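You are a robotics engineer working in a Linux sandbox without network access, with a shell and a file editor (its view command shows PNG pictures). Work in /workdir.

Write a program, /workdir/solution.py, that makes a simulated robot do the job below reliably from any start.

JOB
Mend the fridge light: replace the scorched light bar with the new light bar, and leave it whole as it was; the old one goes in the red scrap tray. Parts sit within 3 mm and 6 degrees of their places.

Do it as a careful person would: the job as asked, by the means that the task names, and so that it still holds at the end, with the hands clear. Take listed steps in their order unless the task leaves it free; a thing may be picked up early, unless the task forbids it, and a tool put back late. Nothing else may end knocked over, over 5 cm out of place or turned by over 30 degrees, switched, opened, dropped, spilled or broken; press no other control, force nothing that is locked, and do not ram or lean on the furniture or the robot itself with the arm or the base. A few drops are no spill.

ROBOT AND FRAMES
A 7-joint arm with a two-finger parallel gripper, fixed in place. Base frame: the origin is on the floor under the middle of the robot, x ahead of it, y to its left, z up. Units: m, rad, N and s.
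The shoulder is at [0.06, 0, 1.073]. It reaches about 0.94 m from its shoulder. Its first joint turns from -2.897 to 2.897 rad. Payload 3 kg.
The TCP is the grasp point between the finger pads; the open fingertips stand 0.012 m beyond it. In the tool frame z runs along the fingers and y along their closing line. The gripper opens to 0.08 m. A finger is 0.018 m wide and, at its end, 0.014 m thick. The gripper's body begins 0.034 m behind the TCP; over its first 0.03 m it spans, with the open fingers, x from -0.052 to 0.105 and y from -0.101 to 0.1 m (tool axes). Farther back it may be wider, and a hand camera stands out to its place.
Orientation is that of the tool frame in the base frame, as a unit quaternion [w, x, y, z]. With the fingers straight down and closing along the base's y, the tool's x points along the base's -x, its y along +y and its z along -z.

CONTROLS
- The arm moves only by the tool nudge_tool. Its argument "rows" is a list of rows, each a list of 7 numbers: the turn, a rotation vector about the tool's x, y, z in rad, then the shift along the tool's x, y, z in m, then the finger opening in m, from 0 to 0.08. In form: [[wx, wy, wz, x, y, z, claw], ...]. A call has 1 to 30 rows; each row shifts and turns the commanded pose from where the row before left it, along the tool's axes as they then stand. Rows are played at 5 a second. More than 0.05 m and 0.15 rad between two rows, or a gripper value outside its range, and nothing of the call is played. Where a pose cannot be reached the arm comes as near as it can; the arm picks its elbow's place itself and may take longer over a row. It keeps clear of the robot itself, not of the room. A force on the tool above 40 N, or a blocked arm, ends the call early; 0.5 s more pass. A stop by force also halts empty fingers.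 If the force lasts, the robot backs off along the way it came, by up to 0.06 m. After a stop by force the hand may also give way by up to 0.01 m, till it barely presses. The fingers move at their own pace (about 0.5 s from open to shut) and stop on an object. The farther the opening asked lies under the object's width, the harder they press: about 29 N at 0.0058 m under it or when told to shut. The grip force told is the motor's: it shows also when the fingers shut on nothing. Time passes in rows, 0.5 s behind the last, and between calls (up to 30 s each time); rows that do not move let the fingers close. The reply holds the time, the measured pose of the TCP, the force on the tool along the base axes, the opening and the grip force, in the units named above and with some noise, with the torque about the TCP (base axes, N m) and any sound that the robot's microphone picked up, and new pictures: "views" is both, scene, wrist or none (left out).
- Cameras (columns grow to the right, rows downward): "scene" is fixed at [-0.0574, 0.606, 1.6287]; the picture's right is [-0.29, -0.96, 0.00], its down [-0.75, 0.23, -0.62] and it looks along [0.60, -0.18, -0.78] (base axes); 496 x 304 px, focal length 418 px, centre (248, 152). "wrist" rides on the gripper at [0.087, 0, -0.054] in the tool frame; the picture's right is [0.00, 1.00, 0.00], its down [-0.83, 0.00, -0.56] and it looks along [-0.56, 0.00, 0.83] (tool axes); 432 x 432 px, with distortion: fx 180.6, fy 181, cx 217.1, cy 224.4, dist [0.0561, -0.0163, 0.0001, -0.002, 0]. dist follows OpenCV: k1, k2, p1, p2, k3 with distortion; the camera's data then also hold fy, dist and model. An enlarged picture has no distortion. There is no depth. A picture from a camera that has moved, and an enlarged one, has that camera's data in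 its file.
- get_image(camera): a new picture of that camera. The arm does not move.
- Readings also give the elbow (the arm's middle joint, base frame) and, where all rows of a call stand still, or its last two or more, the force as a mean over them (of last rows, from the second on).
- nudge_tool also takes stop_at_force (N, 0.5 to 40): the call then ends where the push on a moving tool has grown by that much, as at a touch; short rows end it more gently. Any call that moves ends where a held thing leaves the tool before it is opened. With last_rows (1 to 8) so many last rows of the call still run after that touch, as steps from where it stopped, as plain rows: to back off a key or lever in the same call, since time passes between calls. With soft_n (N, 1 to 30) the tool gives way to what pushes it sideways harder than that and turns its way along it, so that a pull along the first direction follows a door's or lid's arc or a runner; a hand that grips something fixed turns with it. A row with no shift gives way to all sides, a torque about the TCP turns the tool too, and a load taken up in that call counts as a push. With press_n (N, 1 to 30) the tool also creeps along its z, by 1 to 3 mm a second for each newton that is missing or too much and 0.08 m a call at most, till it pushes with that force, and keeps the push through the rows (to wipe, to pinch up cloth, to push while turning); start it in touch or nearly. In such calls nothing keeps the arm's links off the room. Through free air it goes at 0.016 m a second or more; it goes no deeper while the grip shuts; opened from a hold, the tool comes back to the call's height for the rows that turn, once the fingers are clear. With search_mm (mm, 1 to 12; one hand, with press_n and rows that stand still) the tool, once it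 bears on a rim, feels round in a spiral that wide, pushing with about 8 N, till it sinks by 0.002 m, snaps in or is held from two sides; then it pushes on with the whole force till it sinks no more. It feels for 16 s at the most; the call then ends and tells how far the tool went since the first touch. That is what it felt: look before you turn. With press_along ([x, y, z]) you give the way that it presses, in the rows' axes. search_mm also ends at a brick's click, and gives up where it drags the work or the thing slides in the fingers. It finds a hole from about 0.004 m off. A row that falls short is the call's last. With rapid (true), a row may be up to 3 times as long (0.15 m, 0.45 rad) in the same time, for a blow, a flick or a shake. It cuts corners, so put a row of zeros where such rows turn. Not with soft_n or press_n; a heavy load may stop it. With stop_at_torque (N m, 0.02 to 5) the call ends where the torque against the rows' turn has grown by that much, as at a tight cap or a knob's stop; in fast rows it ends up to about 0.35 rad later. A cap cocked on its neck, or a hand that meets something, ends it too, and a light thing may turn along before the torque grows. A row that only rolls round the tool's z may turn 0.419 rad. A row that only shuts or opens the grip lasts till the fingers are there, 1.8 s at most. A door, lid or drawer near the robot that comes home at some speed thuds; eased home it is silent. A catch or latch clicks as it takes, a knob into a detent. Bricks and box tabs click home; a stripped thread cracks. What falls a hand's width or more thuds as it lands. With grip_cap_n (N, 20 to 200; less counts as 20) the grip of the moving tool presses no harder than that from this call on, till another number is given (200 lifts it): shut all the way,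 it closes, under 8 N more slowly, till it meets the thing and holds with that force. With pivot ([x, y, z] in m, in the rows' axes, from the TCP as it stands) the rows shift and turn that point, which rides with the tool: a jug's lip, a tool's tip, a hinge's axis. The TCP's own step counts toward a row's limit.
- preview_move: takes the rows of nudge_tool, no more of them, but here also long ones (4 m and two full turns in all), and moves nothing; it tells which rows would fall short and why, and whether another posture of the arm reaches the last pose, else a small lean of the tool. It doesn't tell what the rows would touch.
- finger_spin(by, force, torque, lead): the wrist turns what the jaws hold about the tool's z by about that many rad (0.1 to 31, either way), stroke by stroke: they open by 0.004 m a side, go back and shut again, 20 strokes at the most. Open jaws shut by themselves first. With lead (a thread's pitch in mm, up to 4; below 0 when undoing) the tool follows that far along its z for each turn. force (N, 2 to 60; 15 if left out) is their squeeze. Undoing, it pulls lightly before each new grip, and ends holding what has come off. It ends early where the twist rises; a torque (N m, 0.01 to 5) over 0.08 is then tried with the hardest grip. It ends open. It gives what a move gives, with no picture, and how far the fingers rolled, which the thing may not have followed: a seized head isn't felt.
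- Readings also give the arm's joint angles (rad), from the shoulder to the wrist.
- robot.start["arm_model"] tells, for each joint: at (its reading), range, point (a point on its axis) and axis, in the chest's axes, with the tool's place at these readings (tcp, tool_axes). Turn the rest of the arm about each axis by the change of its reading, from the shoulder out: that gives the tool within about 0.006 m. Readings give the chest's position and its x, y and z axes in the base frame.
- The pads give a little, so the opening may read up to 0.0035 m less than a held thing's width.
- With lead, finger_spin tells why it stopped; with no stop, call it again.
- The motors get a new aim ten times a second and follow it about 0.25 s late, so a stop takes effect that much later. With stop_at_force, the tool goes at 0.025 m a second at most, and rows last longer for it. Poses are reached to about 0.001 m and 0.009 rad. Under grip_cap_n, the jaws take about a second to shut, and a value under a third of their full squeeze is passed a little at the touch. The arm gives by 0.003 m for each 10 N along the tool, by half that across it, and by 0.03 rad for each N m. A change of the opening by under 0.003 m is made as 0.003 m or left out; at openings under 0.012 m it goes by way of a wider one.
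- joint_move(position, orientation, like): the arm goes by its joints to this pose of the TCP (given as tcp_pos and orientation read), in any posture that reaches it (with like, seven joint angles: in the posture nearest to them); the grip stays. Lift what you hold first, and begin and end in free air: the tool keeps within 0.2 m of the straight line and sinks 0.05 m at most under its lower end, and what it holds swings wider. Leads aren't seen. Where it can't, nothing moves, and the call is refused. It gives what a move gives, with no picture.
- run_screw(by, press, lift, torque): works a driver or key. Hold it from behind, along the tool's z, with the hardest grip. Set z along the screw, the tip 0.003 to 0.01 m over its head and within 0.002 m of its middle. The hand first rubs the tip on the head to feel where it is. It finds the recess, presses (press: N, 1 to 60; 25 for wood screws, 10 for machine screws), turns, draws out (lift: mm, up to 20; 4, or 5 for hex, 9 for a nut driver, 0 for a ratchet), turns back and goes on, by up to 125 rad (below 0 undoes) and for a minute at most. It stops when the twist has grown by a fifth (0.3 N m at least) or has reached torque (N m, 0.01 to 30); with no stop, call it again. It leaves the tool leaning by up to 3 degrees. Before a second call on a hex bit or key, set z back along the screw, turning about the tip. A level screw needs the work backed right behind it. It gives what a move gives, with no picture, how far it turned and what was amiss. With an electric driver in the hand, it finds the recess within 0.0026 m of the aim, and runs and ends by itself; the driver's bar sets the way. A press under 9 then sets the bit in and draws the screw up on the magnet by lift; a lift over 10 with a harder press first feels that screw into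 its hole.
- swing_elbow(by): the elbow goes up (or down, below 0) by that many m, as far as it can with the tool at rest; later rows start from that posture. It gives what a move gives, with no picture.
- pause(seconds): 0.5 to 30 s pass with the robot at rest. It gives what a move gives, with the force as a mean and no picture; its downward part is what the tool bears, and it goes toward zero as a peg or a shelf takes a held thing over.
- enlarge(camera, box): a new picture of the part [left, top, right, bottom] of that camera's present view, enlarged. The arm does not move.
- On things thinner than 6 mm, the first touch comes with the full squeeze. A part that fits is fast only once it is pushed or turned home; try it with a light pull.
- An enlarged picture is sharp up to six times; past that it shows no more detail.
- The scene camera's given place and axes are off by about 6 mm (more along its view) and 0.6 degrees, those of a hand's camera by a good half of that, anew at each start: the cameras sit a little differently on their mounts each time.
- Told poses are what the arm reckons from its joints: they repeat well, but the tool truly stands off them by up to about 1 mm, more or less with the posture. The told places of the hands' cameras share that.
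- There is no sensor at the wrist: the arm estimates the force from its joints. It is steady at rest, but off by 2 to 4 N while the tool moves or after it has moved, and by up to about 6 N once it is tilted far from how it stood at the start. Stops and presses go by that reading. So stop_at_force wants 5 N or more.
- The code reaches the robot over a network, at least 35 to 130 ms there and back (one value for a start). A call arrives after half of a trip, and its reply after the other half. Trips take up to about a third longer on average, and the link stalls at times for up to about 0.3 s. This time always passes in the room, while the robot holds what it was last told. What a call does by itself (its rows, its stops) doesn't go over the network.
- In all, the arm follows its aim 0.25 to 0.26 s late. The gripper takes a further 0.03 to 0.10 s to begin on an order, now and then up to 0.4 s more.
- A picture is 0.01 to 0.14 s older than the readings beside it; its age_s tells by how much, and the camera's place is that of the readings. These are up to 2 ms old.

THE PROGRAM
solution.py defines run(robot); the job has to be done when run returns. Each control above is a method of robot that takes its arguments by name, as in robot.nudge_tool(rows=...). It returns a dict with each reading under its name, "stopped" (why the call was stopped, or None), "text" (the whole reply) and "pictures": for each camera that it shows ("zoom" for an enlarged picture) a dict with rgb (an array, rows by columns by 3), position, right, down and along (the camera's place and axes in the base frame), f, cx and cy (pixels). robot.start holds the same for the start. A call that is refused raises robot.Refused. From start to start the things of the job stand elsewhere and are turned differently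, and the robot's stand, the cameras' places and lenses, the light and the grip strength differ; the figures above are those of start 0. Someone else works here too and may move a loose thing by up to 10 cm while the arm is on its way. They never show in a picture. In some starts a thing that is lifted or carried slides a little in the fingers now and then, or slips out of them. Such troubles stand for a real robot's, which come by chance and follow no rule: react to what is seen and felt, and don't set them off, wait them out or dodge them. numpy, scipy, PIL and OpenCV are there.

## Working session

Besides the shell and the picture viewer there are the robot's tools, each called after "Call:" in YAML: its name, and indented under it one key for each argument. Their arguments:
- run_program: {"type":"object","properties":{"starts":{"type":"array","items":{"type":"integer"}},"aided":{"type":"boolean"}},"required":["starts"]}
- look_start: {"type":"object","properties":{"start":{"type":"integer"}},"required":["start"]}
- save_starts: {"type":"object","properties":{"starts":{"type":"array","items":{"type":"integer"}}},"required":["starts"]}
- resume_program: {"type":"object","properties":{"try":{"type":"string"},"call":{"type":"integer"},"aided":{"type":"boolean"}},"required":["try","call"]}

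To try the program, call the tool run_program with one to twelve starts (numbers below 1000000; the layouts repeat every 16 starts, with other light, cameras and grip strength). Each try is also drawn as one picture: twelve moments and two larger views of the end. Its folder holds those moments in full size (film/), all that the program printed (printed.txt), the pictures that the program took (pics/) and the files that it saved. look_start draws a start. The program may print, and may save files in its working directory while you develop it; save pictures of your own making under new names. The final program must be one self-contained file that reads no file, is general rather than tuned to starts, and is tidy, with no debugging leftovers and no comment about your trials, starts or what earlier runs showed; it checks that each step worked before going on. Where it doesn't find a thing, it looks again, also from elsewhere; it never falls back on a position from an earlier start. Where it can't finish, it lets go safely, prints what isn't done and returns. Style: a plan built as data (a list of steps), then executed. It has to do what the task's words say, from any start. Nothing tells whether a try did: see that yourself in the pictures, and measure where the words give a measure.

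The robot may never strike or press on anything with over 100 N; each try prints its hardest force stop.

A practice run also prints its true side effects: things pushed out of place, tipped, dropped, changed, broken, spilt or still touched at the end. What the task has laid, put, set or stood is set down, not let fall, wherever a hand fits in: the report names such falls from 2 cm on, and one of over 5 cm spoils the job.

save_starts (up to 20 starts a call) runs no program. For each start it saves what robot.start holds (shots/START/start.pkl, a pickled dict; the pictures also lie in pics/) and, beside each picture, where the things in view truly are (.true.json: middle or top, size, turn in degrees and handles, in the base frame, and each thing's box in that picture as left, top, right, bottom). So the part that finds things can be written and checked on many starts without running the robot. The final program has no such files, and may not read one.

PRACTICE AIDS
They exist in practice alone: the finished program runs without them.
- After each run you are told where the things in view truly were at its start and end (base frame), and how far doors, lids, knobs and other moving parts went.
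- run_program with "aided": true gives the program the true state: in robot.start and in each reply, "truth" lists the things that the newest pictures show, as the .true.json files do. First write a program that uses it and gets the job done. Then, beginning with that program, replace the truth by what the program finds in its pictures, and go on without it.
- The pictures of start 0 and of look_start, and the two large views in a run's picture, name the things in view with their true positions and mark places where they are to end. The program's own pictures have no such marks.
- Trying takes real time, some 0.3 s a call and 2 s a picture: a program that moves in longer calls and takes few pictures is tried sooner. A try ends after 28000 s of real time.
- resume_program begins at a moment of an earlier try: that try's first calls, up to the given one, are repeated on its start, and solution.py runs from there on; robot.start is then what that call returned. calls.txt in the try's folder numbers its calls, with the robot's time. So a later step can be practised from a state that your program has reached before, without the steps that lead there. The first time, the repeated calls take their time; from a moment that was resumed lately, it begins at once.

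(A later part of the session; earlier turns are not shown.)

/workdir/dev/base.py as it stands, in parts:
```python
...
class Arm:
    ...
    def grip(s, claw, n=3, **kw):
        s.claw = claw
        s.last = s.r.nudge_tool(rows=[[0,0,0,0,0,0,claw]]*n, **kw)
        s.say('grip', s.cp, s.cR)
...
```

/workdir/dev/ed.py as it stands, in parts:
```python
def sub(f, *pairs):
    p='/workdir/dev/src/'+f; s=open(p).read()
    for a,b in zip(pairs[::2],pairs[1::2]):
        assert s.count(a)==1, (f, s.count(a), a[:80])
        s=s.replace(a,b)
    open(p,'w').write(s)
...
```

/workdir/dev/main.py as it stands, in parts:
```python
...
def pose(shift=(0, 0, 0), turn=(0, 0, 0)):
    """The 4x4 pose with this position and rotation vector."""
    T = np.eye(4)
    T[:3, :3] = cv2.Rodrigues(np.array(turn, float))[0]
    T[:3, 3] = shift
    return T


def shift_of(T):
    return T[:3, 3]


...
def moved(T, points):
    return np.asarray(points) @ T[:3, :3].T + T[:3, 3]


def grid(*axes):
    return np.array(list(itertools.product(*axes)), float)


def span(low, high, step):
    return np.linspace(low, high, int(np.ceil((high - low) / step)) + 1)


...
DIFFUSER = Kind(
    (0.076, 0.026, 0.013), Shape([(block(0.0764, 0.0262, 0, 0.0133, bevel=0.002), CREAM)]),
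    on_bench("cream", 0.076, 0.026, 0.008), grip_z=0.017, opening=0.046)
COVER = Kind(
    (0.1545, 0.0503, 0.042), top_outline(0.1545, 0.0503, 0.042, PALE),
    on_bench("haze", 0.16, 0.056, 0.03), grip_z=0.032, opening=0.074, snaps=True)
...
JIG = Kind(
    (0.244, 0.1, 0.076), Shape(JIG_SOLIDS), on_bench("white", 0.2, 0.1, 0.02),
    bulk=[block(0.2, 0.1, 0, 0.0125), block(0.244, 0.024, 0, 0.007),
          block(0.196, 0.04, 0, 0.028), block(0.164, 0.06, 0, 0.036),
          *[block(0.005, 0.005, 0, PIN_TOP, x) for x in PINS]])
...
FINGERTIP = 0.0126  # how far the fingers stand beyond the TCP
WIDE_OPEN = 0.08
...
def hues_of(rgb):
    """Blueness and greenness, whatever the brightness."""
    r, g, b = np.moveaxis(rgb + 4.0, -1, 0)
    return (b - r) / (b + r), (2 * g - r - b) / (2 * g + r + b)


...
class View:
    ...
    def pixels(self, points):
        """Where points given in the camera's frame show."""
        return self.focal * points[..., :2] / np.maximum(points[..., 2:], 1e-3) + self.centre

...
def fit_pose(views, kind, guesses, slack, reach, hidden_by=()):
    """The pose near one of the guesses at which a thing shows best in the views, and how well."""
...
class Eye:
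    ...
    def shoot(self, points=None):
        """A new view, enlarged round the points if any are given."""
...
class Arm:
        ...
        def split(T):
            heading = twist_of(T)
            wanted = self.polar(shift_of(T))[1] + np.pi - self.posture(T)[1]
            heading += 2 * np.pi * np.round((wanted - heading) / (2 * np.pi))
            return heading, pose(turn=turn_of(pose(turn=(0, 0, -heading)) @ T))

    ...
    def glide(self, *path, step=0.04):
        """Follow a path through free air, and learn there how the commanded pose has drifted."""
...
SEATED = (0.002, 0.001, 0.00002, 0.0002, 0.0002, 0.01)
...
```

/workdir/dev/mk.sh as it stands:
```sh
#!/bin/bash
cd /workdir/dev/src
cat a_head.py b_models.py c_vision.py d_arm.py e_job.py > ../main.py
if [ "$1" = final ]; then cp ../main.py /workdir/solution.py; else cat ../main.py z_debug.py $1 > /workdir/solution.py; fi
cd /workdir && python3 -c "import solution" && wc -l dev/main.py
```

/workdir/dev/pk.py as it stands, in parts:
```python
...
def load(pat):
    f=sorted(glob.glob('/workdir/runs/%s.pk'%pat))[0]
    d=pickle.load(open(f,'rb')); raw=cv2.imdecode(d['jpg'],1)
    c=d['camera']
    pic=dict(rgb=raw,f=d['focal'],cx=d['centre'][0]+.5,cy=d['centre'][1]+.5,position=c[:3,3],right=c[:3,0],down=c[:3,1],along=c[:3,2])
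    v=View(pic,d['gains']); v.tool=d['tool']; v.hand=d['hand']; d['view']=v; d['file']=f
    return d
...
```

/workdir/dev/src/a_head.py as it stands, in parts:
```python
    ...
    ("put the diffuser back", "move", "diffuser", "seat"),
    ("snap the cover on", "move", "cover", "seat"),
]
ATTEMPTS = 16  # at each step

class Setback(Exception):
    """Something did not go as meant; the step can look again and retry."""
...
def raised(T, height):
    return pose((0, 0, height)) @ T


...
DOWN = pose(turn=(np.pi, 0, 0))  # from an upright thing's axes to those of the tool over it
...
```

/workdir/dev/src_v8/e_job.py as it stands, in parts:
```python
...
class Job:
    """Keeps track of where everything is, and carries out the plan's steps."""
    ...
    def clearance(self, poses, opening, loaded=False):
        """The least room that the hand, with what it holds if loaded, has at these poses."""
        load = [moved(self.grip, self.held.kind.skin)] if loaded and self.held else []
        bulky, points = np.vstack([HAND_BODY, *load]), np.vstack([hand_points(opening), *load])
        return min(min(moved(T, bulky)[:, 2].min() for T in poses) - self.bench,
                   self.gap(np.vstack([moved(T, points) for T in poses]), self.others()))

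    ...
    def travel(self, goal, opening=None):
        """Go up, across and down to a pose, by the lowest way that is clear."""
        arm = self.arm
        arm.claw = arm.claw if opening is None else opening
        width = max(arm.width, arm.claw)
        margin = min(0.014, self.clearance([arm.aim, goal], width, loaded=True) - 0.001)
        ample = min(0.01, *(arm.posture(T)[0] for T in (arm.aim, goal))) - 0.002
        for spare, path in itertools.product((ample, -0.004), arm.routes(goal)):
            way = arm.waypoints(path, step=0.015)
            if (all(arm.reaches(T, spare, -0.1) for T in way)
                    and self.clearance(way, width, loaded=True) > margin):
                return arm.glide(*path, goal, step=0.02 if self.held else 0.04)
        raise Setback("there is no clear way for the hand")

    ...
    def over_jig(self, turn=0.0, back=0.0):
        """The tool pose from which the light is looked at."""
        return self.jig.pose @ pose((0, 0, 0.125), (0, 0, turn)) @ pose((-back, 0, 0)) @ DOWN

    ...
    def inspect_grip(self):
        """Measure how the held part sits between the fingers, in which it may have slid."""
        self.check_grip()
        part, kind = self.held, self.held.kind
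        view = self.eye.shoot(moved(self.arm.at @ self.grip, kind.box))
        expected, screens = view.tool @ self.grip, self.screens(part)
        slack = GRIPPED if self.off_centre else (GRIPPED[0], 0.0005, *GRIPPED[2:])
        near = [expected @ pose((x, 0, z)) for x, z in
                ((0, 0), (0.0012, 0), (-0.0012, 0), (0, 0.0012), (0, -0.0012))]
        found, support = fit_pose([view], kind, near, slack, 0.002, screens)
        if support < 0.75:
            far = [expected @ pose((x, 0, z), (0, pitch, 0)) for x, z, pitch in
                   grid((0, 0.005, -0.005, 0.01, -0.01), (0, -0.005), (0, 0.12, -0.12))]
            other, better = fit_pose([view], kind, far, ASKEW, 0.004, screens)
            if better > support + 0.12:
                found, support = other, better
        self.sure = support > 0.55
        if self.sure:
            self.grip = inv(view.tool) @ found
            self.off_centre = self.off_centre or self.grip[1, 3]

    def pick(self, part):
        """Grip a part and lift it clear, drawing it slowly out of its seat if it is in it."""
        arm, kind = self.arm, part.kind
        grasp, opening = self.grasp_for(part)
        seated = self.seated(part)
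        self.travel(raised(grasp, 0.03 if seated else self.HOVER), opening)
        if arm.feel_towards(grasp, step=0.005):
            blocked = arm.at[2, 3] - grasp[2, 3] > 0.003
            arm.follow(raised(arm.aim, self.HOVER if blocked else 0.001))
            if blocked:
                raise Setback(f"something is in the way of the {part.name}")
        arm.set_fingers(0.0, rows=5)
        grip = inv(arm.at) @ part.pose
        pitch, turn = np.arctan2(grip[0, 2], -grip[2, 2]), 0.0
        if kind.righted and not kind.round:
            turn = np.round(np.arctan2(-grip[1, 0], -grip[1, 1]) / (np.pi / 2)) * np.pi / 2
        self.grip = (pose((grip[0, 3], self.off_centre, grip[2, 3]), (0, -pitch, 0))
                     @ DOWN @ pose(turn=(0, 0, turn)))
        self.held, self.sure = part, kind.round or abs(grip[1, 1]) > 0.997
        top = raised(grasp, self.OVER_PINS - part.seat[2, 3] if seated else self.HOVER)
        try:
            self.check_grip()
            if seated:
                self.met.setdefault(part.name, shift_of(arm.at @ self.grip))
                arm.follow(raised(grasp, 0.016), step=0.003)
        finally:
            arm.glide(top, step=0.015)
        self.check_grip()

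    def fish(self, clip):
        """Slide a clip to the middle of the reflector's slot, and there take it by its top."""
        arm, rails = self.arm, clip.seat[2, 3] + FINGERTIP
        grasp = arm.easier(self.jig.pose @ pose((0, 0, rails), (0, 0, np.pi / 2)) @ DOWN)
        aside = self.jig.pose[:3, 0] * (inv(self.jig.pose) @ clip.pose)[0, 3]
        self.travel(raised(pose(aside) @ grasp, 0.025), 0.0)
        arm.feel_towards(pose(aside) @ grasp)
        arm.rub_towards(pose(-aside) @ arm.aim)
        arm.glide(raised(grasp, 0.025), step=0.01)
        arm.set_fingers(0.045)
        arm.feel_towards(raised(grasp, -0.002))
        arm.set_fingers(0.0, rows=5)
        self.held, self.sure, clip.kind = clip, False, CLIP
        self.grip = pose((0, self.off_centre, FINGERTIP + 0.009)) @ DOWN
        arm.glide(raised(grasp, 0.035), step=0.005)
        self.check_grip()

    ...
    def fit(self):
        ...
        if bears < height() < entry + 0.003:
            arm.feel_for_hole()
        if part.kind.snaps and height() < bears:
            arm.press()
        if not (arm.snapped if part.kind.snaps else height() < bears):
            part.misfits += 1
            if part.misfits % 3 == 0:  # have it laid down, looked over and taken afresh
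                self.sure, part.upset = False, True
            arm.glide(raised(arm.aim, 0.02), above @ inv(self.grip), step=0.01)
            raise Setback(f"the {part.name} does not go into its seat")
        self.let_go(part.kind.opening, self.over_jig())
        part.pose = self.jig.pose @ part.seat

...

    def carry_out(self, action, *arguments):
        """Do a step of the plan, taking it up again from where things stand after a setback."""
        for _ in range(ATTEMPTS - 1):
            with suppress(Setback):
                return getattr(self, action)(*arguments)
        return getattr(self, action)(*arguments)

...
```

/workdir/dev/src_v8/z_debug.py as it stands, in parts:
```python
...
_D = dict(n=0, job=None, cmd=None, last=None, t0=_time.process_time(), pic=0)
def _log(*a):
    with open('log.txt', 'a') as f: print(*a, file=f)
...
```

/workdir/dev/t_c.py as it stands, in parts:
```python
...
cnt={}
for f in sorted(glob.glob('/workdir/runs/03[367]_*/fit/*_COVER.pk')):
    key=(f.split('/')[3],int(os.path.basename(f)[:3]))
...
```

View /workdir/pics/m1.png

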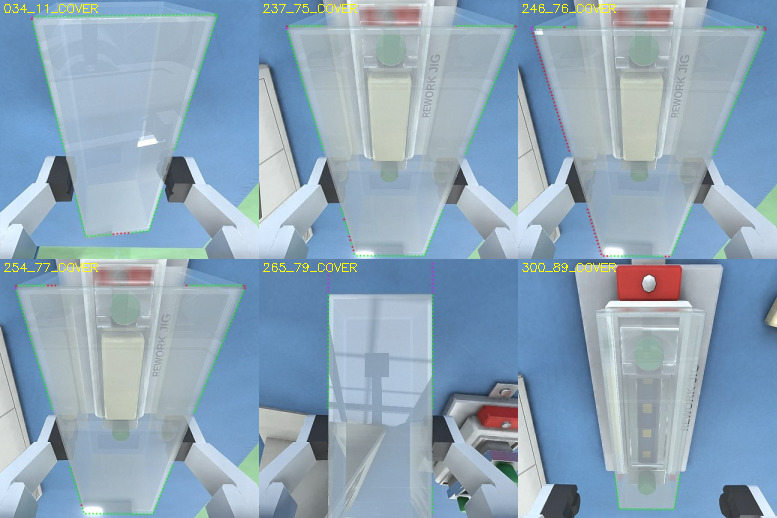

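```bash
cd /workdir/dev; cat > t22.py <<'EOF'
from pk import *
res=[]
for r in sorted(glob.glob('/workdir/runs/0[3-5]*')):
    fs=sorted(glob.glob(r+'/fit/*_COVER.pk'),key=lambda f:int(f.split('/')[-1].split('_')[1]))
    fs=[f for f in fs if f.split('/')[-1].split('_')[2]=='COVER.pk']
    for f in fs[-1:]:
        try: d=load(f[len('/workdir/runs/'):-3])
        except Exception as e: continue
        J=d['jig']; rel=inv(J)@d['T']
        if norm(shift_of(rel)-(0,0,0.034))>0.004 or d['n']<100: continue
        v=d['view']; seat=J@pose((0,0,0.056))
        T,s=fit_pose([v],DIFFUSER,[seat@pose((0,a,0)) for a in (0,.0008,-.0008)],SEATED,0.002,[])
        pts=grid(span(-.03,.03,.005),(-.004,0,.004),[0.013])
        at=v.pixels(moved(inv(v.camera)@seat,[pts])).astype(np.float32)
        rgb=cv2.remap(v.channels[...,:3],at,None,cv2.INTER_LINEAR)[0]
        b,g=hues_of(rgb)
        res.append((s,np.median(b),np.median(rgb[:,1]),r.split('/')[-1],d['file'].split('/')[-1]))
print(len(res))
for x in sorted(res)[:14]: print('%.2f %.3f %.0f'%x[:3],*x[3:])
print()
for x in sorted(res,key=lambda x:-x[1])[:10]: print('%.2f %.3f %.0f'%x[:3],*x[3:])
print(np.percentile([x[0] for x in res],[10,50,90]),np.percentile([x[1] for x in res],[10,50,90]))
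EOF
python3 t22.py
```

```text
117
0.02 0.056 152 051_start1106 300_89_COVER.pk
0.39 -0.016 192 040_start119 202_54_COVER.pk
0.40 -0.019 202 051_start1103 227_62_COVER.pk
0.41 -0.023 185 048_start177 235_64_COVER.pk
0.41 -0.018 198 047_start182 297_80_COVER.pk
0.41 -0.021 210 037_start111 245_66_COVER.pk
0.41 -0.024 209 047_start180 273_81_COVER.pk
0.41 -0.016 215 051_start1102 227_61_COVER.pk
0.41 -0.022 198 051_start1108 226_59_COVER.pk
0.41 -0.016 185 047_start179 283_102_COVER.pk
0.41 -0.019 224 045_start168 286_89_COVER.pk
0.41 -0.022 213 051_start1107 227_66_COVER.pk
0.42 -0.011 200 032_start12 246_72_COVER.pk
0.42 -0.014 209 042_start139 209_56_COVER.pk

0.02 0.056 152 051_start1106 300_89_COVER.pk
0.42 -0.011 200 032_start12 246_72_COVER.pk
0.42 -0.012 201 051_start1101 221_62_COVER.pk
0.42 -0.012 201 032_start15 216_61_COVER.pk
0.42 -0.013 227 050_start200 321_136_COVER.pk
0.42 -0.013 210 042_start136 245_95_COVER.pk
0.43 -0.013 206 041_start105 220_61_COVER.pk
0.63 -0.014 192 036_start108 252_116_COVER.pk
0.42 -0.014 178 033_start103 202_54_COVER.pk
0.44 -0.014 186 049_start194 233_59_COVER.pk
[0.41548017 0.42640147 0.61711031] [-0.02357289 -0.01878362 -0.01426302]
```

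```bash
cd /workdir; PYTHONPATH=dev python3 - <<'EOF'
from ed import *
sub('a_head.py', '''    ("snap the cover on", "move", "cover", "seat"),
''', '''    ("snap the cover on", "move", "cover", "seat"),
    ("see that the light is whole", "check_light"),
''')
sub('e_job.py',
'''        margin = min(0.014, self.clearance([arm.aim, goal], width, loaded=True) - 0.001)
''', '''        if self.clearance([arm.aim], width, loaded=True) < 0:
            arm.glide(raised(arm.aim, 0.03), step=0.01)
        margin = min(0.014, self.clearance([arm.aim, goal], width, loaded=True) - 0.001)
''',
'''        expected, screens = view.tool @ self.grip, self.screens(part)
''', '''        expected = view.tool @ pose((0, self.off_centre, 0)) @ self.grip
        screens = self.screens(part)
''',
'''        if support < 0.75:
            far =''', '''        plain = support > 0.75
        if not plain:
            far =''',
'''            self.grip = inv(view.tool) @ found
            self.off_centre = self.off_centre or self.grip[1, 3]
''', '''            shown = inv(view.tool) @ found
            _, aside, _ = moved(shown, shift_of(inv(shown)) * (1, 0, 1))
            self.grip = pose((0, -aside, 0)) @ shown  # the fingers centre it, however it shows
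            self.off_centre = self.off_centre or plain * aside
''',
'''        self.grip = (pose((grip[0, 3], self.off_centre, grip[2, 3]), (0, -pitch, 0))
                     @ DOWN @ pose(turn=(0, 0, turn)))
''', '''        self.grip = pose(shift_of(grip) * (1, 0, 1), (0, -pitch, 0)) @ DOWN @ pose(turn=(0, 0, turn))
''',
'''pose((0, self.off_centre, FINGERTIP + 0.009))''', '''pose((0, 0, FINGERTIP + 0.009))''',
'''            arm.glide(raised(arm.aim, 0.02), above @ inv(self.grip), step=0.01)
''', '''            arm.glide(raised(arm.aim, 0.025), step=0.01)  # the arm first takes up what it has given
            arm.glide(above @ inv(self.grip), step=0.01)
''',
'''    def carry_out(self, action, *arguments):''', '''    def check_light(self):
        """Look through the cover at the diffuser, which only lies in place; refit it if need be."""
        self.travel(self.over_jig(), WIDE_OPEN)
        view = self.eye.shoot(moved(self.parts["cover"].pose, COVER.box))
        if fit_pose([view], DIFFUSER, [self.parts["diffuser"].pose], SEATED, 0.002)[1] < 0.2:
            for name, goal in (("cover", "bench"), ("diffuser", "seat"), ("cover", "seat")):
                self.carry_out("move", name, goal)
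            raise Setback("the diffuser does not show under the cover")

    def carry_out(self, action, *arguments):''')
EOF
dev/mk.sh; awk 'length>100{print FILENAME": "FNR": "length}' dev/src/[a-e]_*.py; grep -n "off_centre" dev/src/*.py
```

```text
1623 dev/main.py
dev/src/e_job.py: 559: 101
dev/src/e_job.py:50:        self.off_centre = 0.0  # how far to one side the camera shows a part between the fingers
dev/src/e_job.py:523:        expected = view.tool @ pose((0, self.off_centre, 0)) @ self.grip
dev/src/e_job.py:525:        slack = GRIPPED if self.off_centre else (GRIPPED[0], 0.0005, *GRIPPED[2:])
dev/src/e_job.py:541:            self.off_centre = self.off_centre or plain * aside
```

```bash
cd /workdir; PYTHONPATH=dev python3 - <<'EOF'
from ed import *
sub('e_job.py', '''        self.grip = pose(shift_of(grip) * (1, 0, 1), (0, -pitch, 0)) @ DOWN @ pose(turn=(0, 0, turn))
''', '''        centred = shift_of(grip) * (1, 0, 1)
        self.grip = pose(centred, (0, -pitch, 0)) @ DOWN @ pose(turn=(0, 0, turn))
''', '''self.eye.shoot(moved(self.parts["cover"].pose, COVER.box))''', '''self.eye.shoot(moved(self.jig.pose, JIG.box))''')
EOF
cat > dev/src/x_inj2.py <<'EOF'

# ---- injected faults: the diffuser is taken away unseen; three badly aimed fits of one part
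_mv = Job.move
_who = ['cover', 'first clip', 'reflector', 'diffuser', 'new bar', 'cover'][int(_time.time() * 1000) % 6]
def _mv2(self, name, goal):
    _mv(self, name, goal)
    if (name, goal) == ('diffuser', 'seat') and not _D.get('taken'):
        _D['taken'] = 1; _log('INJECT')
        self.carry_out('move', 'diffuser', 'bench'); d = self.parts['diffuser']; d.pose = self.jig.pose @ d.seat
Job.move = _mv2
_sfh = Job.seat_for_hand
def _s2(self, part):
    bad = part.name in (_who, 'cover') and part.misfits < 3
    if bad: _log('BADAIM', part.name)
    return _sfh(self, part) @ pose((0, (0.003 if part.name == 'cover' else 0.0065) * bad, 0))
Job.seat_for_hand = _s2
EOF
dev/mk.sh x_inj2.py
```

```text
1624 dev/main.py
```

Call:
run_program:
  starts: [1106,1103,1107,1100,1101,1109]

```text
start 1106: the program ran to its end; ended at 791 s after 470 calls; force stops 0; side effects: none; picture: runs/052_start1106/film.png
truly, at the start (base frame, m): new light bar middle [0.551, 0.542, 0.746], turned 44.0 degrees; reflector middle [0.343, 0.626, 0.792], turned -45.0 degrees; diffuser middle [0.343, 0.626, 0.802], turned -45.0 degrees; push clip middle [0.303, 0.665, 0.804], turned -45.0 degrees; push clip middle [0.382, 0.586, 0.804], turned -45.0 degrees; light cover middle [0.343, 0.626, 0.795], turned -45.0 degrees; scorched light bar middle [0.343, 0.626, 0.78], turned -45.0 degrees; red scrap tray top [0.473, 0.373, 0.744], turned -34.0 degrees
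truly, at the end (base frame, m): new light bar middle [0.343, 0.626, 0.78], turned -45.0 degrees; reflector middle [0.343, 0.626, 0.792], turned -45.0 degrees; diffuser middle [0.343, 0.626, 0.802], turned -45.0 degrees; push clip middle [0.303, 0.665, 0.804], turned -48.0 degrees; push clip middle [0.382, 0.586, 0.804], turned -46.0 degrees; light cover middle [0.343, 0.626, 0.795], turned -45.0 degrees; scorched light bar middle [0.473, 0.374, 0.75], turned -34.0 degrees; red scrap tray top [0.473, 0.373, 0.744], turned -34.0 degrees; scrap tray middle [0.473, 0.373, 0.752], turned -34.0 degrees
The light is mended and the scorched bar is in the scrap tray.
calls 470 pics 99 ['the arm was stopped on its way', 'the new bar is not in the hand', 'the cover does not go into its seat', 'the cover sits badly in the hand', 'the cover does not lie right', 'the cover does not go into its seat', 'the cover sits badly in the hand', 'the cover does not lie right', 'the arm was stopped on its way', 'the cover is not in the hand', 'the cover does not lie right', 'something is in the way of the cover', 'the cover does not lie right', 'the cover does not go into its seat', 'the cover does not lie right', 'the cover sits badly in the hand', 'the cover does not lie right']

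start 1103: the program ran to its end; ended at 648 s after 394 calls; force stops 0; side effects: none; picture: runs/052_start1103/film.png
truly, at the start (base frame, m): new light bar middle [0.592, 0.335, 0.746], turned 106.0 degrees; reflector middle [0.485, 0.4, 0.792], turned -90.0 degrees; diffuser middle [0.485, 0.4, 0.802], turned -90.0 degrees; push clip middle [0.485, 0.456, 0.804], turned -90.0 degrees; push clip middle [0.485, 0.344, 0.804], turned -90.0 degrees; light cover middle [0.485, 0.4, 0.795], turned -90.0 degrees; scorched light bar middle [0.485, 0.4, 0.78], turned -90.0 degrees; red scrap tray top [0.649, 0.105, 0.744], turned 16.0 degrees; scrap tray middle [0.649, 0.105, 0.752], turned 16.0 degrees
truly, at the end (base frame, m): new light bar middle [0.485, 0.4, 0.78], turned 90.0 degrees; reflector middle [0.485, 0.399, 0.792], turned -90.0 degrees; diffuser middle [0.484, 0.399, 0.802], turned -90.0 degrees; push clip middle [0.485, 0.456, 0.804], turned -89.0 degrees; push clip middle [0.485, 0.344, 0.804], turned -82.0 degrees; light cover middle [0.485, 0.4, 0.795], turned -90.0 degrees; scorched light bar middle [0.65, 0.105, 0.75], turned -164.0 degrees; red scrap tray top [0.649, 0.105, 0.744], turned 16.0 degrees
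The light is mended and the scorched bar is in the scrap tray.
calls 394 pics 84 ['the cover does not go into its seat', 'the cover sits badly in the hand', 'the cover does not lie right', 'the cover does not go into its seat', 'the cover sits badly in the hand', 'the cover does not lie right', 'the cover does not go into its seat', 'the cover does not lie right']

start 1107: the program ran to its end; ended at 733 s after 443 calls; force stops 0; side effects: none; picture: runs/052_start1107/film.png
truly, at the start (base frame, m): new light bar middle [0.82, 0.13, 0.746], turned -174.0 degrees; reflector middle [0.635, 0.45, 0.792], turned -90.0 degrees; diffuser middle [0.635, 0.45, 0.802], turned -90.0 degrees; push clip middle [0.635, 0.506, 0.804], turned -90.0 degrees; push clip middle [0.635, 0.394, 0.804], turned -90.0 degrees; light cover middle [0.635, 0.45, 0.795], turned -90.0 degrees; scorched light bar middle [0.635, 0.45, 0.78], turned -90.0 degrees; red scrap tray top [0.598, 0.107, 0.744], turned -70.0 degrees; scrap tray middle [0.598, 0.107, 0.752], turned -70.0 degrees
truly, at the end (base frame, m): new light bar middle [0.635, 0.45, 0.78], turned -90.0 degrees; reflector middle [0.635, 0.45, 0.792], turned -90.0 degrees; diffuser middle [0.635, 0.45, 0.802], turned -90.0 degrees; push clip middle [0.635, 0.506, 0.804], turned -91.0 degrees; push clip middle [0.635, 0.394, 0.804], turned 50.0 degrees; light cover middle [0.635, 0.45, 0.795], turned -90.0 degrees; scorched light bar middle [0.598, 0.106, 0.75], turned -70.0 degrees; red scrap tray top [0.598, 0.107, 0.744], turned -70.0 degrees; leaflet middle [0.887, 0.422, 0.873], turned -75.0 degrees
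The light is mended and the scorched bar is in the scrap tray.
calls 443 pics 97 ['the arm was stopped on its way', 'the diffuser is not in the hand', 'the reflector does not go into its seat', 'the reflector sits badly in the hand', 'the reflector does not lie right', 'the reflector does not go into its seat', 'the reflector does not go into its seat', 'the reflector does not lie right', 'the arm was stopped on its way', 'the first clip is not in the hand', 'the first clip does not lie right', 'the first clip does not lie right', 'the cover does not go into its seat', 'the cover does not go into its seat', 'the cover does not go into its seat', 'the cover does not lie right']

start 1100: the program ran to its end; ended at 671 s after 392 calls; force stops 0; side effects: none; picture: runs/052_start1100/film.png
truly, at the start (base frame, m): new light bar middle [0.441, 0.698, 0.746], turned -21.0 degrees; reflector middle [0.237, 0.732, 0.792], turned -45.0 degrees; diffuser middle [0.237, 0.732, 0.802], turned -45.0 degrees; push clip middle [0.197, 0.771, 0.804], turned -45.0 degrees; push clip middle [0.276, 0.692, 0.804], turned -45.0 degrees; light cover middle [0.237, 0.732, 0.795], turned -45.0 degrees; red scrap tray top [0.546, 0.554, 0.744], turned -123.0 degrees
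truly, at the end (base frame, m): new light bar middle [0.237, 0.732, 0.78], turned 135.0 degrees; reflector middle [0.237, 0.732, 0.792], turned -45.0 degrees; diffuser middle [0.237, 0.732, 0.802], turned -45.0 degrees; push clip middle [0.197, 0.771, 0.804], turned -46.0 degrees; push clip middle [0.276, 0.692, 0.804], turned -46.0 degrees; light cover middle [0.237, 0.732, 0.795], turned -45.0 degrees; scorched light bar middle [0.546, 0.554, 0.75], turned -123.0 degrees; red scrap tray top [0.546, 0.554, 0.744], turned -123.0 degrees
The light is mended and the scorched bar is in the scrap tray.
calls 392 pics 84 ['the new bar does not lie right', 'the reflector does not go into its seat', 'the reflector does not go into its seat', 'the reflector does not go into its seat', 'the reflector does not lie right', 'the cover does not go into its seat', 'the cover does not go into its seat', 'the cover does not go into its seat', 'the cover does not lie right']

start 1101: the program ran to its end; ended at 715 s after 423 calls; force stops 0; side effects: none; picture: runs/052_start1101/film.png
truly, at the start (base frame, m): new light bar middle [0.508, 0.642, 0.746], turned -168.0 degrees; reflector middle [0.201, 0.697, 0.792], turned -45.0 degrees; diffuser middle [0.201, 0.697, 0.802], turned -45.0 degrees; push clip middle [0.162, 0.736, 0.804], turned -45.0 degrees; push clip middle [0.241, 0.657, 0.804], turned -45.0 degrees; light cover middle [0.201, 0.697, 0.795], turned -45.0 degrees; scorched light bar middle [0.201, 0.697, 0.78], turned -45.0 degrees; red scrap tray top [0.338, 0.412, 0.744], turned -11.0 degrees; scrap tray middle [0.338, 0.412, 0.752], turned -11.0 degrees
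truly, at the end (base frame, m): new light bar middle [0.201, 0.697, 0.78], turned 135.0 degrees; reflector middle [0.201, 0.697, 0.792], turned -45.0 degrees; diffuser middle [0.201, 0.697, 0.802], turned -45.0 degrees; push clip middle [0.162, 0.736, 0.804], turned -44.0 degrees; push clip middle [0.241, 0.657, 0.804], turned -45.0 degrees; light cover middle [0.201, 0.697, 0.795], turned -45.0 degrees; scorched light bar middle [0.338, 0.412, 0.75], turned -11.0 degrees; red scrap tray top [0.338, 0.412, 0.744], turned -11.0 degrees; scrap tray middle [0.338, 0.412, 0.752], turned -11.0 degrees
The light is mended and the scorched bar is in the scrap tray.
calls 423 pics 93 ['the new bar does not go into its seat', 'the new bar does not go into its seat', 'the new bar sits badly in the hand', 'the new bar does not lie right', 'the arm was stopped on its way', 'the new bar is not in the hand', 'the new bar does not go into its seat', 'the new bar does not lie right', 'the cover does not go into its seat', 'the cover does not go into its seat', 'the cover does not go into its seat', 'the cover does not lie right', 'the arm was stopped on its way', 'the cover is not in the hand']

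start 1109: the program ran to its end; ended at 683 s after 412 calls; force stops 0; side effects: none; picture: runs/052_start1109/film.png
truly, at the start (base frame, m): new light bar middle [0.424, 0.517, 0.746], turned -80.0 degrees; reflector middle [0.272, 0.626, 0.792], turned -45.0 degrees; diffuser middle [0.272, 0.626, 0.802], turned -45.0 degrees; push clip middle [0.233, 0.665, 0.804], turned -45.0 degrees; push clip middle [0.312, 0.586, 0.804], turned -45.0 degrees; light cover middle [0.272, 0.626, 0.795], turned -45.0 degrees; scorched light bar middle [0.272, 0.626, 0.78], turned -45.0 degrees; red scrap tray top [0.296, 0.381, 0.744], turned -48.0 degrees
truly, at the end (base frame, m): new light bar middle [0.272, 0.627, 0.78], turned -45.0 degrees; reflector middle [0.273, 0.626, 0.792], turned -45.0 degrees; diffuser middle [0.273, 0.626, 0.802], turned -45.0 degrees; push clip middle [0.233, 0.665, 0.804], turned -45.0 degrees; push clip middle [0.312, 0.586, 0.804], turned -45.0 degrees; light cover middle [0.272, 0.626, 0.795], turned -45.0 degrees; scorched light bar middle [0.297, 0.382, 0.75], turned -48.0 degrees; red scrap tray top [0.296, 0.381, 0.744], turned -48.0 degrees; scrap tray middle [0.296, 0.381, 0.752], turned -48.0 degrees
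The light is mended and the scorched bar is in the scrap tray.
calls 412 pics 85 ['the diffuser does not go into its seat', 'the diffuser does not go into its seat', 'the diffuser does not go into its seat', 'the diffuser does not lie right', 'the cover does not go into its seat', 'the cover does not go into its seat', 'the cover sits badly in the hand', 'the cover does not lie right', 'the cover does not go into its seat', 'the cover does not lie right']
```

```bash
cd /workdir; for r in runs/052*; do echo $r $(grep -A1 "fit COVER sup ....  at -\?[0-9.]* -\?[0-9.]* 34.0" $r/log.txt >/dev/null; awk '/INJECT/{f=1} f&&/fit DIFFUSER/&&/ 56\.0 /{printf "%s ", $4}' $r/log.txt); done; dev/mk.sh
```

```text
runs/052_start1100 1.00 0.00 0.29 1.00 0.44
runs/052_start1101 1.00 0.00 0.14 1.00 0.44
runs/052_start1103 1.00 0.00 0.06 1.00 0.42
runs/052_start1106 1.00 0.00 0.10 1.00 0.41
runs/052_start1107 1.00 0.00 0.09 1.00 0.44
runs/052_start1109 1.00 0.00 0.23 1.00 0.51
1624 dev/main.py
```

Call:
run_program:
  starts: [1112,1113,1114,1115,1116,1117,1118,1119,1120,1121,1122,1123]

```text
start 1112: the program ran to its end; ended at 380 s after 228 calls; force stops 0; side effects: none; picture: runs/053_start1112/film.png
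truly, at the start (base frame, m): new light bar middle [0.43, 0.579, 0.746], turned 43.0 degrees; reflector middle [0.131, 0.626, 0.792], turned -45.0 degrees; diffuser middle [0.131, 0.626, 0.802], turned -45.0 degrees; push clip middle [0.091, 0.665, 0.804], turned -45.0 degrees; push clip middle [0.17, 0.586, 0.804], turned -45.0 degrees; light cover middle [0.131, 0.626, 0.795], turned -45.0 degrees; scorched light bar middle [0.131, 0.626, 0.78], turned -45.0 degrees; red scrap tray top [0.27, 0.483, 0.744], turned -147.0 degrees; scrap tray middle [0.27, 0.483, 0.752], turned -147.0 degrees
truly, at the end (base frame, m): new light bar middle [0.13, 0.626, 0.78], turned -45.0 degrees; reflector middle [0.131, 0.626, 0.792], turned -45.0 degrees; diffuser middle [0.131, 0.626, 0.802], turned -45.0 degrees; push clip middle [0.091, 0.665, 0.804], turned -44.0 degrees; push clip middle [0.17, 0.586, 0.804], turned -45.0 degrees; light cover middle [0.131, 0.626, 0.795], turned -45.0 degrees; scorched light bar middle [0.271, 0.483, 0.75], turned 34.0 degrees; red scrap tray top [0.27, 0.483, 0.744], turned -147.0 degrees; scrap tray middle [0.27, 0.483, 0.752], turned -147.0 degrees; leaflet middle [0.27, 0.85, 0.873], turned -31.0 degrees
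The light is mended and the scorched bar is in the scrap tray.
calls 228 pics 53

start 1113: the program ran to its end; ended at 350 s after 221 calls; force stops 0; side effects: none; picture: runs/053_start1113/film.png
truly, at the start (base frame, m): new light bar middle [0.307, 0.55, 0.746], turned -134.0 degrees; reflector middle [0.308, 0.732, 0.792], turned -45.0 degrees; diffuser middle [0.308, 0.732, 0.802], turned -45.0 degrees; push clip middle [0.268, 0.771, 0.804], turned -45.0 degrees; push clip middle [0.347, 0.692, 0.804], turned -45.0 degrees; light cover middle [0.308, 0.732, 0.795], turned -45.0 degrees; scorched light bar middle [0.308, 0.732, 0.78], turned -45.0 degrees; red scrap tray top [0.543, 0.554, 0.744], turned 119.0 degrees
truly, at the end (base frame, m): new light bar middle [0.308, 0.732, 0.78], turned -45.0 degrees; reflector middle [0.308, 0.732, 0.792], turned -45.0 degrees; diffuser middle [0.308, 0.732, 0.802], turned -45.0 degrees; push clip middle [0.268, 0.771, 0.804], turned -46.0 degrees; push clip middle [0.347, 0.692, 0.804], turned -44.0 degrees; light cover middle [0.308, 0.732, 0.795], turned -45.0 degrees; scorched light bar middle [0.544, 0.554, 0.75], turned -61.0 degrees; red scrap tray top [0.543, 0.554, 0.744], turned 119.0 degrees
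The light is mended and the scorched bar is in the scrap tray.
calls 221 pics 50

start 1114: the program ran to its end; ended at 365 s after 224 calls; force stops 0; side effects: none; picture: runs/053_start1114/film.png
truly, at the start (base frame, m): new light bar middle [0.503, 0.673, 0.746], turned -156.0 degrees; reflector middle [0.307, 0.732, 0.792], turned -45.0 degrees; diffuser middle [0.307, 0.732, 0.802], turned -45.0 degrees; push clip middle [0.268, 0.772, 0.804], turned -45.0 degrees; push clip middle [0.347, 0.692, 0.804], turned -45.0 degrees; light cover middle [0.307, 0.732, 0.795], turned -45.0 degrees; scorched light bar middle [0.307, 0.732, 0.78], turned -45.0 degrees; red scrap tray top [0.594, 0.498, 0.744], turned 40.0 degrees
truly, at the end (base frame, m): new light bar middle [0.308, 0.732, 0.78], turned 135.0 degrees; reflector middle [0.308, 0.732, 0.792], turned -45.0 degrees; diffuser middle [0.308, 0.732, 0.802], turned -45.0 degrees; push clip middle [0.268, 0.772, 0.804], turned -46.0 degrees; push clip middle [0.347, 0.692, 0.804], turned -45.0 degrees; light cover middle [0.307, 0.732, 0.795], turned -45.0 degrees; scorched light bar middle [0.595, 0.499, 0.75], turned 40.0 degrees; red scrap tray top [0.594, 0.498, 0.744], turned 40.0 degrees
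The light is mended and the scorched bar is in the scrap tray.
calls 224 pics 52 ['the diffuser is not in the hand']

start 1115: the program ran to its end; ended at 351 s after 223 calls; force stops 0; side effects: none; picture: runs/053_start1115/film.png
truly, at the start (base frame, m): new light bar middle [0.717, 0.165, 0.746], turned -167.0 degrees; reflector middle [0.485, 0.5, 0.792], turned -90.0 degrees; diffuser middle [0.485, 0.5, 0.802], turned -90.0 degrees; push clip middle [0.485, 0.556, 0.804], turned -90.0 degrees; push clip middle [0.485, 0.444, 0.804], turned -90.0 degrees; light cover middle [0.485, 0.5, 0.795], turned -90.0 degrees; scorched light bar middle [0.485, 0.5, 0.78], turned -90.0 degrees; red scrap tray top [0.364, 0.325, 0.744], turned -75.0 degrees; scrap tray middle [0.364, 0.325, 0.752], turned -75.0 degrees
truly, at the end (base frame, m): new light bar middle [0.485, 0.5, 0.78], turned -90.0 degrees; reflector middle [0.486, 0.499, 0.792], turned -90.0 degrees; diffuser middle [0.485, 0.499, 0.802], turned -90.0 degrees; push clip middle [0.485, 0.556, 0.804], turned -90.0 degrees; push clip middle [0.485, 0.444, 0.804], turned -89.0 degrees; light cover middle [0.485, 0.5, 0.795], turned -90.0 degrees; scorched light bar middle [0.365, 0.325, 0.75], turned -75.0 degrees; red scrap tray top [0.364, 0.325, 0.744], turned -75.0 degrees; scrap tray middle [0.364, 0.325, 0.752], turned -75.0 degrees; leaflet middle [0.727, 0.506, 0.873], turned -91.0 degrees
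The light is mended and the scorched bar is in the scrap tray.
calls 223 pics 50

start 1116: the program ran to its end; ended at 349 s after 219 calls; force stops 0; side effects: none; picture: runs/053_start1116/film.png
truly, at the start (base frame, m): new light bar middle [0.441, 0.698, 0.746], turned -21.0 degrees; reflector middle [0.237, 0.732, 0.792], turned -45.0 degrees; diffuser middle [0.237, 0.732, 0.802], turned -45.0 degrees; push clip middle [0.197, 0.771, 0.804], turned -45.0 degrees; push clip middle [0.276, 0.692, 0.804], turned -45.0 degrees; light cover middle [0.237, 0.732, 0.795], turned -45.0 degrees; scorched light bar middle [0.237, 0.732, 0.78], turned -45.0 degrees; red scrap tray top [0.546, 0.554, 0.744], turned -123.0 degrees
truly, at the end (base frame, m): new light bar middle [0.237, 0.732, 0.78], turned -45.0 degrees; reflector middle [0.237, 0.732, 0.792], turned -45.0 degrees; diffuser middle [0.237, 0.732, 0.802], turned -45.0 degrees; push clip middle [0.197, 0.771, 0.804], turned -47.0 degrees; push clip middle [0.276, 0.692, 0.804], turned -48.0 degrees; light cover middle [0.237, 0.732, 0.795], turned -45.0 degrees; scorched light bar middle [0.547, 0.554, 0.75], turned -123.0 degrees; red scrap tray top [0.546, 0.554, 0.744], turned -123.0 degrees
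The light is mended and the scorched bar is in the scrap tray.
calls 219 pics 50

start 1117: the program ran to its end; ended at 428 s after 259 calls; force stops 0; side effects: none; picture: runs/053_start1117/film.png
truly, at the start (base frame, m): new light bar middle [0.508, 0.642, 0.746], turned -168.0 degrees; reflector middle [0.201, 0.697, 0.792], turned -45.0 degrees; diffuser middle [0.201, 0.697, 0.802], turned -45.0 degrees; push clip middle [0.162, 0.736, 0.804], turned -45.0 degrees; push clip middle [0.241, 0.657, 0.804], turned -45.0 degrees; light cover middle [0.201, 0.697, 0.795], turned -45.0 degrees; scorched light bar middle [0.201, 0.697, 0.78], turned -45.0 degrees; red scrap tray top [0.338, 0.412, 0.744], turned -11.0 degrees; scrap tray middle [0.338, 0.412, 0.752], turned -11.0 degrees
truly, at the end (base frame, m): new light bar middle [0.202, 0.697, 0.78], turned 135.0 degrees; reflector middle [0.202, 0.696, 0.792], turned -45.0 degrees; diffuser middle [0.202, 0.697, 0.802], turned -45.0 degrees; push clip middle [0.162, 0.736, 0.804], turned -45.0 degrees; push clip middle [0.241, 0.657, 0.804], turned -45.0 degrees; light cover middle [0.201, 0.697, 0.795], turned -45.0 degrees; scorched light bar middle [0.339, 0.412, 0.75], turned -11.0 degrees; red scrap tray top [0.338, 0.412, 0.744], turned -11.0 degrees; scrap tray middle [0.338, 0.412, 0.752], turned -11.0 degrees
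The light is mended and the scorched bar is in the scrap tray.
calls 259 pics 62 ['the arm was stopped on its way', 'the diffuser is not in the hand', 'the diffuser does not lie right', 'the arm was stopped on its way', 'the cover is not in the hand']

start 1118: the program ran to its end; ended at 348 s after 219 calls; force stops 0; side effects: none; picture: runs/053_start1118/film.png
truly, at the start (base frame, m): new light bar middle [0.497, 0.573, 0.746], turned -5.0 degrees; reflector middle [0.308, 0.661, 0.792], turned -45.0 degrees; diffuser middle [0.308, 0.661, 0.802], turned -45.0 degrees; push clip middle [0.268, 0.701, 0.804], turned -45.0 degrees; push clip middle [0.347, 0.622, 0.804], turned -45.0 degrees; light cover middle [0.308, 0.661, 0.795], turned -45.0 degrees; scorched light bar middle [0.308, 0.661, 0.78], turned -45.0 degrees; red scrap tray top [0.424, 0.384, 0.744], turned -84.0 degrees; scrap tray middle [0.424, 0.384, 0.752], turned -84.0 degrees
truly, at the end (base frame, m): new light bar middle [0.308, 0.661, 0.78], turned -45.0 degrees; reflector middle [0.308, 0.661, 0.792], turned -45.0 degrees; diffuser middle [0.308, 0.661, 0.802], turned -45.0 degrees; push clip middle [0.268, 0.701, 0.804], turned -45.0 degrees; push clip middle [0.347, 0.622, 0.804], turned -45.0 degrees; light cover middle [0.308, 0.661, 0.795], turned -45.0 degrees; scorched light bar middle [0.425, 0.384, 0.75], turned -84.0 degrees; red scrap tray top [0.424, 0.385, 0.744], turned -84.0 degrees; scrap tray middle [0.424, 0.385, 0.752], turned -84.0 degrees
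The light is mended and the scorched bar is in the scrap tray.
calls 219 pics 50

start 1119: the program ran to its end; ended at 358 s after 228 calls; force stops 0; side effects: none; picture: runs/053_start1119/film.png
truly, at the start (base frame, m): new light bar middle [0.592, 0.335, 0.746], turned 106.0 degrees; reflector middle [0.485, 0.4, 0.792], turned -90.0 degrees; diffuser middle [0.485, 0.4, 0.802], turned -90.0 degrees; push clip middle [0.485, 0.456, 0.804], turned -90.0 degrees; push clip middle [0.485, 0.344, 0.804], turned -90.0 degrees; light cover middle [0.485, 0.4, 0.795], turned -90.0 degrees; scorched light bar middle [0.485, 0.4, 0.78], turned -90.0 degrees; red scrap tray top [0.649, 0.105, 0.744], turned 16.0 degrees; scrap tray middle [0.649, 0.105, 0.752], turned 16.0 degrees
truly, at the end (base frame, m): new light bar middle [0.486, 0.4, 0.78], turned 90.0 degrees; reflector middle [0.485, 0.4, 0.792], turned -90.0 degrees; diffuser middle [0.485, 0.4, 0.802], turned -90.0 degrees; push clip middle [0.485, 0.456, 0.804], turned -89.0 degrees; push clip middle [0.485, 0.344, 0.804], turned -93.0 degrees; light cover middle [0.485, 0.4, 0.795], turned -90.0 degrees; scorched light bar middle [0.649, 0.105, 0.75], turned -164.0 degrees; red scrap tray top [0.649, 0.105, 0.744], turned 16.0 degrees
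The light is mended and the scorched bar is in the scrap tray.
calls 228 pics 55

start 1120: the program ran to its end; ended at 399 s after 239 calls; force stops 0; side effects: none; picture: runs/053_start1120/film.png
truly, at the start (base frame, m): new light bar middle [0.74, 0.565, 0.746], turned 85.0 degrees; reflector middle [0.414, 0.626, 0.792], turned -45.0 degrees; diffuser middle [0.414, 0.626, 0.802], turned -45.0 degrees; push clip middle [0.374, 0.665, 0.804], turned -45.0 degrees; push clip middle [0.453, 0.586, 0.804], turned -45.0 degrees; light cover middle [0.414, 0.626, 0.795], turned -45.0 degrees; scorched light bar middle [0.414, 0.626, 0.78], turned -45.0 degrees; red scrap tray top [0.502, 0.373, 0.744], turned -63.0 degrees
truly, at the end (base frame, m): new light bar middle [0.414, 0.626, 0.78], turned 135.0 degrees; reflector middle [0.414, 0.627, 0.792], turned -45.0 degrees; diffuser middle [0.414, 0.626, 0.802], turned -45.0 degrees; push clip middle [0.374, 0.665, 0.804], turned -44.0 degrees; push clip middle [0.453, 0.586, 0.804], turned -48.0 degrees; light cover middle [0.414, 0.626, 0.795], turned -45.0 degrees; scorched light bar middle [0.503, 0.374, 0.75], turned -63.0 degrees; red scrap tray top [0.503, 0.373, 0.744], turned -63.0 degrees; scrap tray middle [0.503, 0.373, 0.752], turned -63.0 degrees; leaflet middle [0.581, 0.82, 0.873], turned -32.0 degrees
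The light is mended and the scorched bar is in the scrap tray.
calls 239 pics 53 ['the new bar does not lie right']

start 1121: the program ran to its end; ended at 395 s after 235 calls; force stops 0; side effects: none; picture: runs/053_start1121/film.png
truly, at the start (base frame, m): new light bar middle [0.353, 0.587, 0.746], turned 34.0 degrees; reflector middle [0.272, 0.697, 0.792], turned -45.0 degrees; diffuser middle [0.272, 0.697, 0.802], turned -45.0 degrees; push clip middle [0.233, 0.736, 0.804], turned -45.0 degrees; push clip middle [0.312, 0.657, 0.804], turned -45.0 degrees; light cover middle [0.272, 0.697, 0.795], turned -45.0 degrees; scorched light bar middle [0.272, 0.697, 0.78], turned -45.0 degrees; red scrap tray top [0.603, 0.637, 0.744], turned -1.0 degrees
truly, at the end (base frame, m): new light bar middle [0.272, 0.697, 0.78], turned -45.0 degrees; reflector middle [0.272, 0.696, 0.792], turned -45.0 degrees; diffuser middle [0.272, 0.695, 0.802], turned -45.0 degrees; push clip middle [0.233, 0.736, 0.804], turned -45.0 degrees; push clip middle [0.312, 0.657, 0.804], turned -45.0 degrees; light cover middle [0.272, 0.697, 0.795], turned -45.0 degrees; scorched light bar middle [0.592, 0.637, 0.75], turned 170.0 degrees; red scrap tray top [0.603, 0.637, 0.744], turned -1.0 degrees
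The light is mended and the scorched bar is in the scrap tray.
calls 235 pics 53 ['the new bar does not lie right']

start 1122: the program ran to its end; ended at 357 s after 223 calls; force stops 0; side effects: none; picture: runs/053_start1122/film.png
truly, at the start (base frame, m): new light bar middle [0.551, 0.542, 0.746], turned 44.0 degrees; reflector middle [0.343, 0.626, 0.792], turned -45.0 degrees; diffuser middle [0.343, 0.626, 0.802], turned -45.0 degrees; light cover middle [0.343, 0.626, 0.795], turned -45.0 degrees; scorched light bar middle [0.343, 0.626, 0.78], turned -45.0 degrees; red scrap tray top [0.473, 0.373, 0.744], turned -34.0 degrees; scrap tray middle [0.473, 0.373, 0.752], turned -34.0 degrees
truly, at the end (base frame, m): new light bar middle [0.344, 0.626, 0.78], turned -45.0 degrees; reflector middle [0.343, 0.626, 0.792], turned -45.0 degrees; diffuser middle [0.343, 0.627, 0.802], turned -45.0 degrees; push clip middle [0.303, 0.665, 0.804], turned -46.0 degrees; push clip middle [0.383, 0.586, 0.804], turned -45.0 degrees; light cover middle [0.343, 0.626, 0.795], turned -45.0 degrees; scorched light bar middle [0.472, 0.374, 0.75], turned -34.0 degrees; red scrap tray top [0.473, 0.373, 0.744], turned -34.0 degrees; scrap tray middle [0.473, 0.373, 0.752], turned -34.0 degrees
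The light is mended and the scorched bar is in the scrap tray.
calls 223 pics 50

start 1123: the program ran to its end; ended at 352 s after 226 calls; force stops 0; side effects: none; picture: runs/053_start1123/film.png
truly, at the start (base frame, m): new light bar middle [0.82, 0.13, 0.746], turned -174.0 degrees; reflector middle [0.635, 0.45, 0.792], turned -90.0 degrees; diffuser middle [0.635, 0.45, 0.802], turned -90.0 degrees; push clip middle [0.635, 0.506, 0.804], turned -90.0 degrees; push clip middle [0.635, 0.394, 0.804], turned -90.0 degrees; light cover middle [0.635, 0.45, 0.795], turned -90.0 degrees; scorched light bar middle [0.635, 0.45, 0.78], turned -90.0 degrees; red scrap tray top [0.598, 0.106, 0.744], turned -70.0 degrees; scrap tray middle [0.598, 0.106, 0.752], turned -70.0 degrees
truly, at the end (base frame, m): new light bar middle [0.636, 0.45, 0.78], turned -90.0 degrees; reflector middle [0.636, 0.45, 0.792], turned -90.0 degrees; diffuser middle [0.636, 0.449, 0.802], turned -90.0 degrees; push clip middle [0.635, 0.506, 0.804], turned -90.0 degrees; push clip middle [0.635, 0.394, 0.804], turned -90.0 degrees; light cover middle [0.635, 0.45, 0.795], turned -90.0 degrees; scorched light bar middle [0.598, 0.106, 0.75], turned -70.0 degrees; leaflet middle [0.887, 0.421, 0.873], turned -75.0 degrees
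The light is mended and the scorched bar is in the scrap tray.
calls 226 pics 57
```

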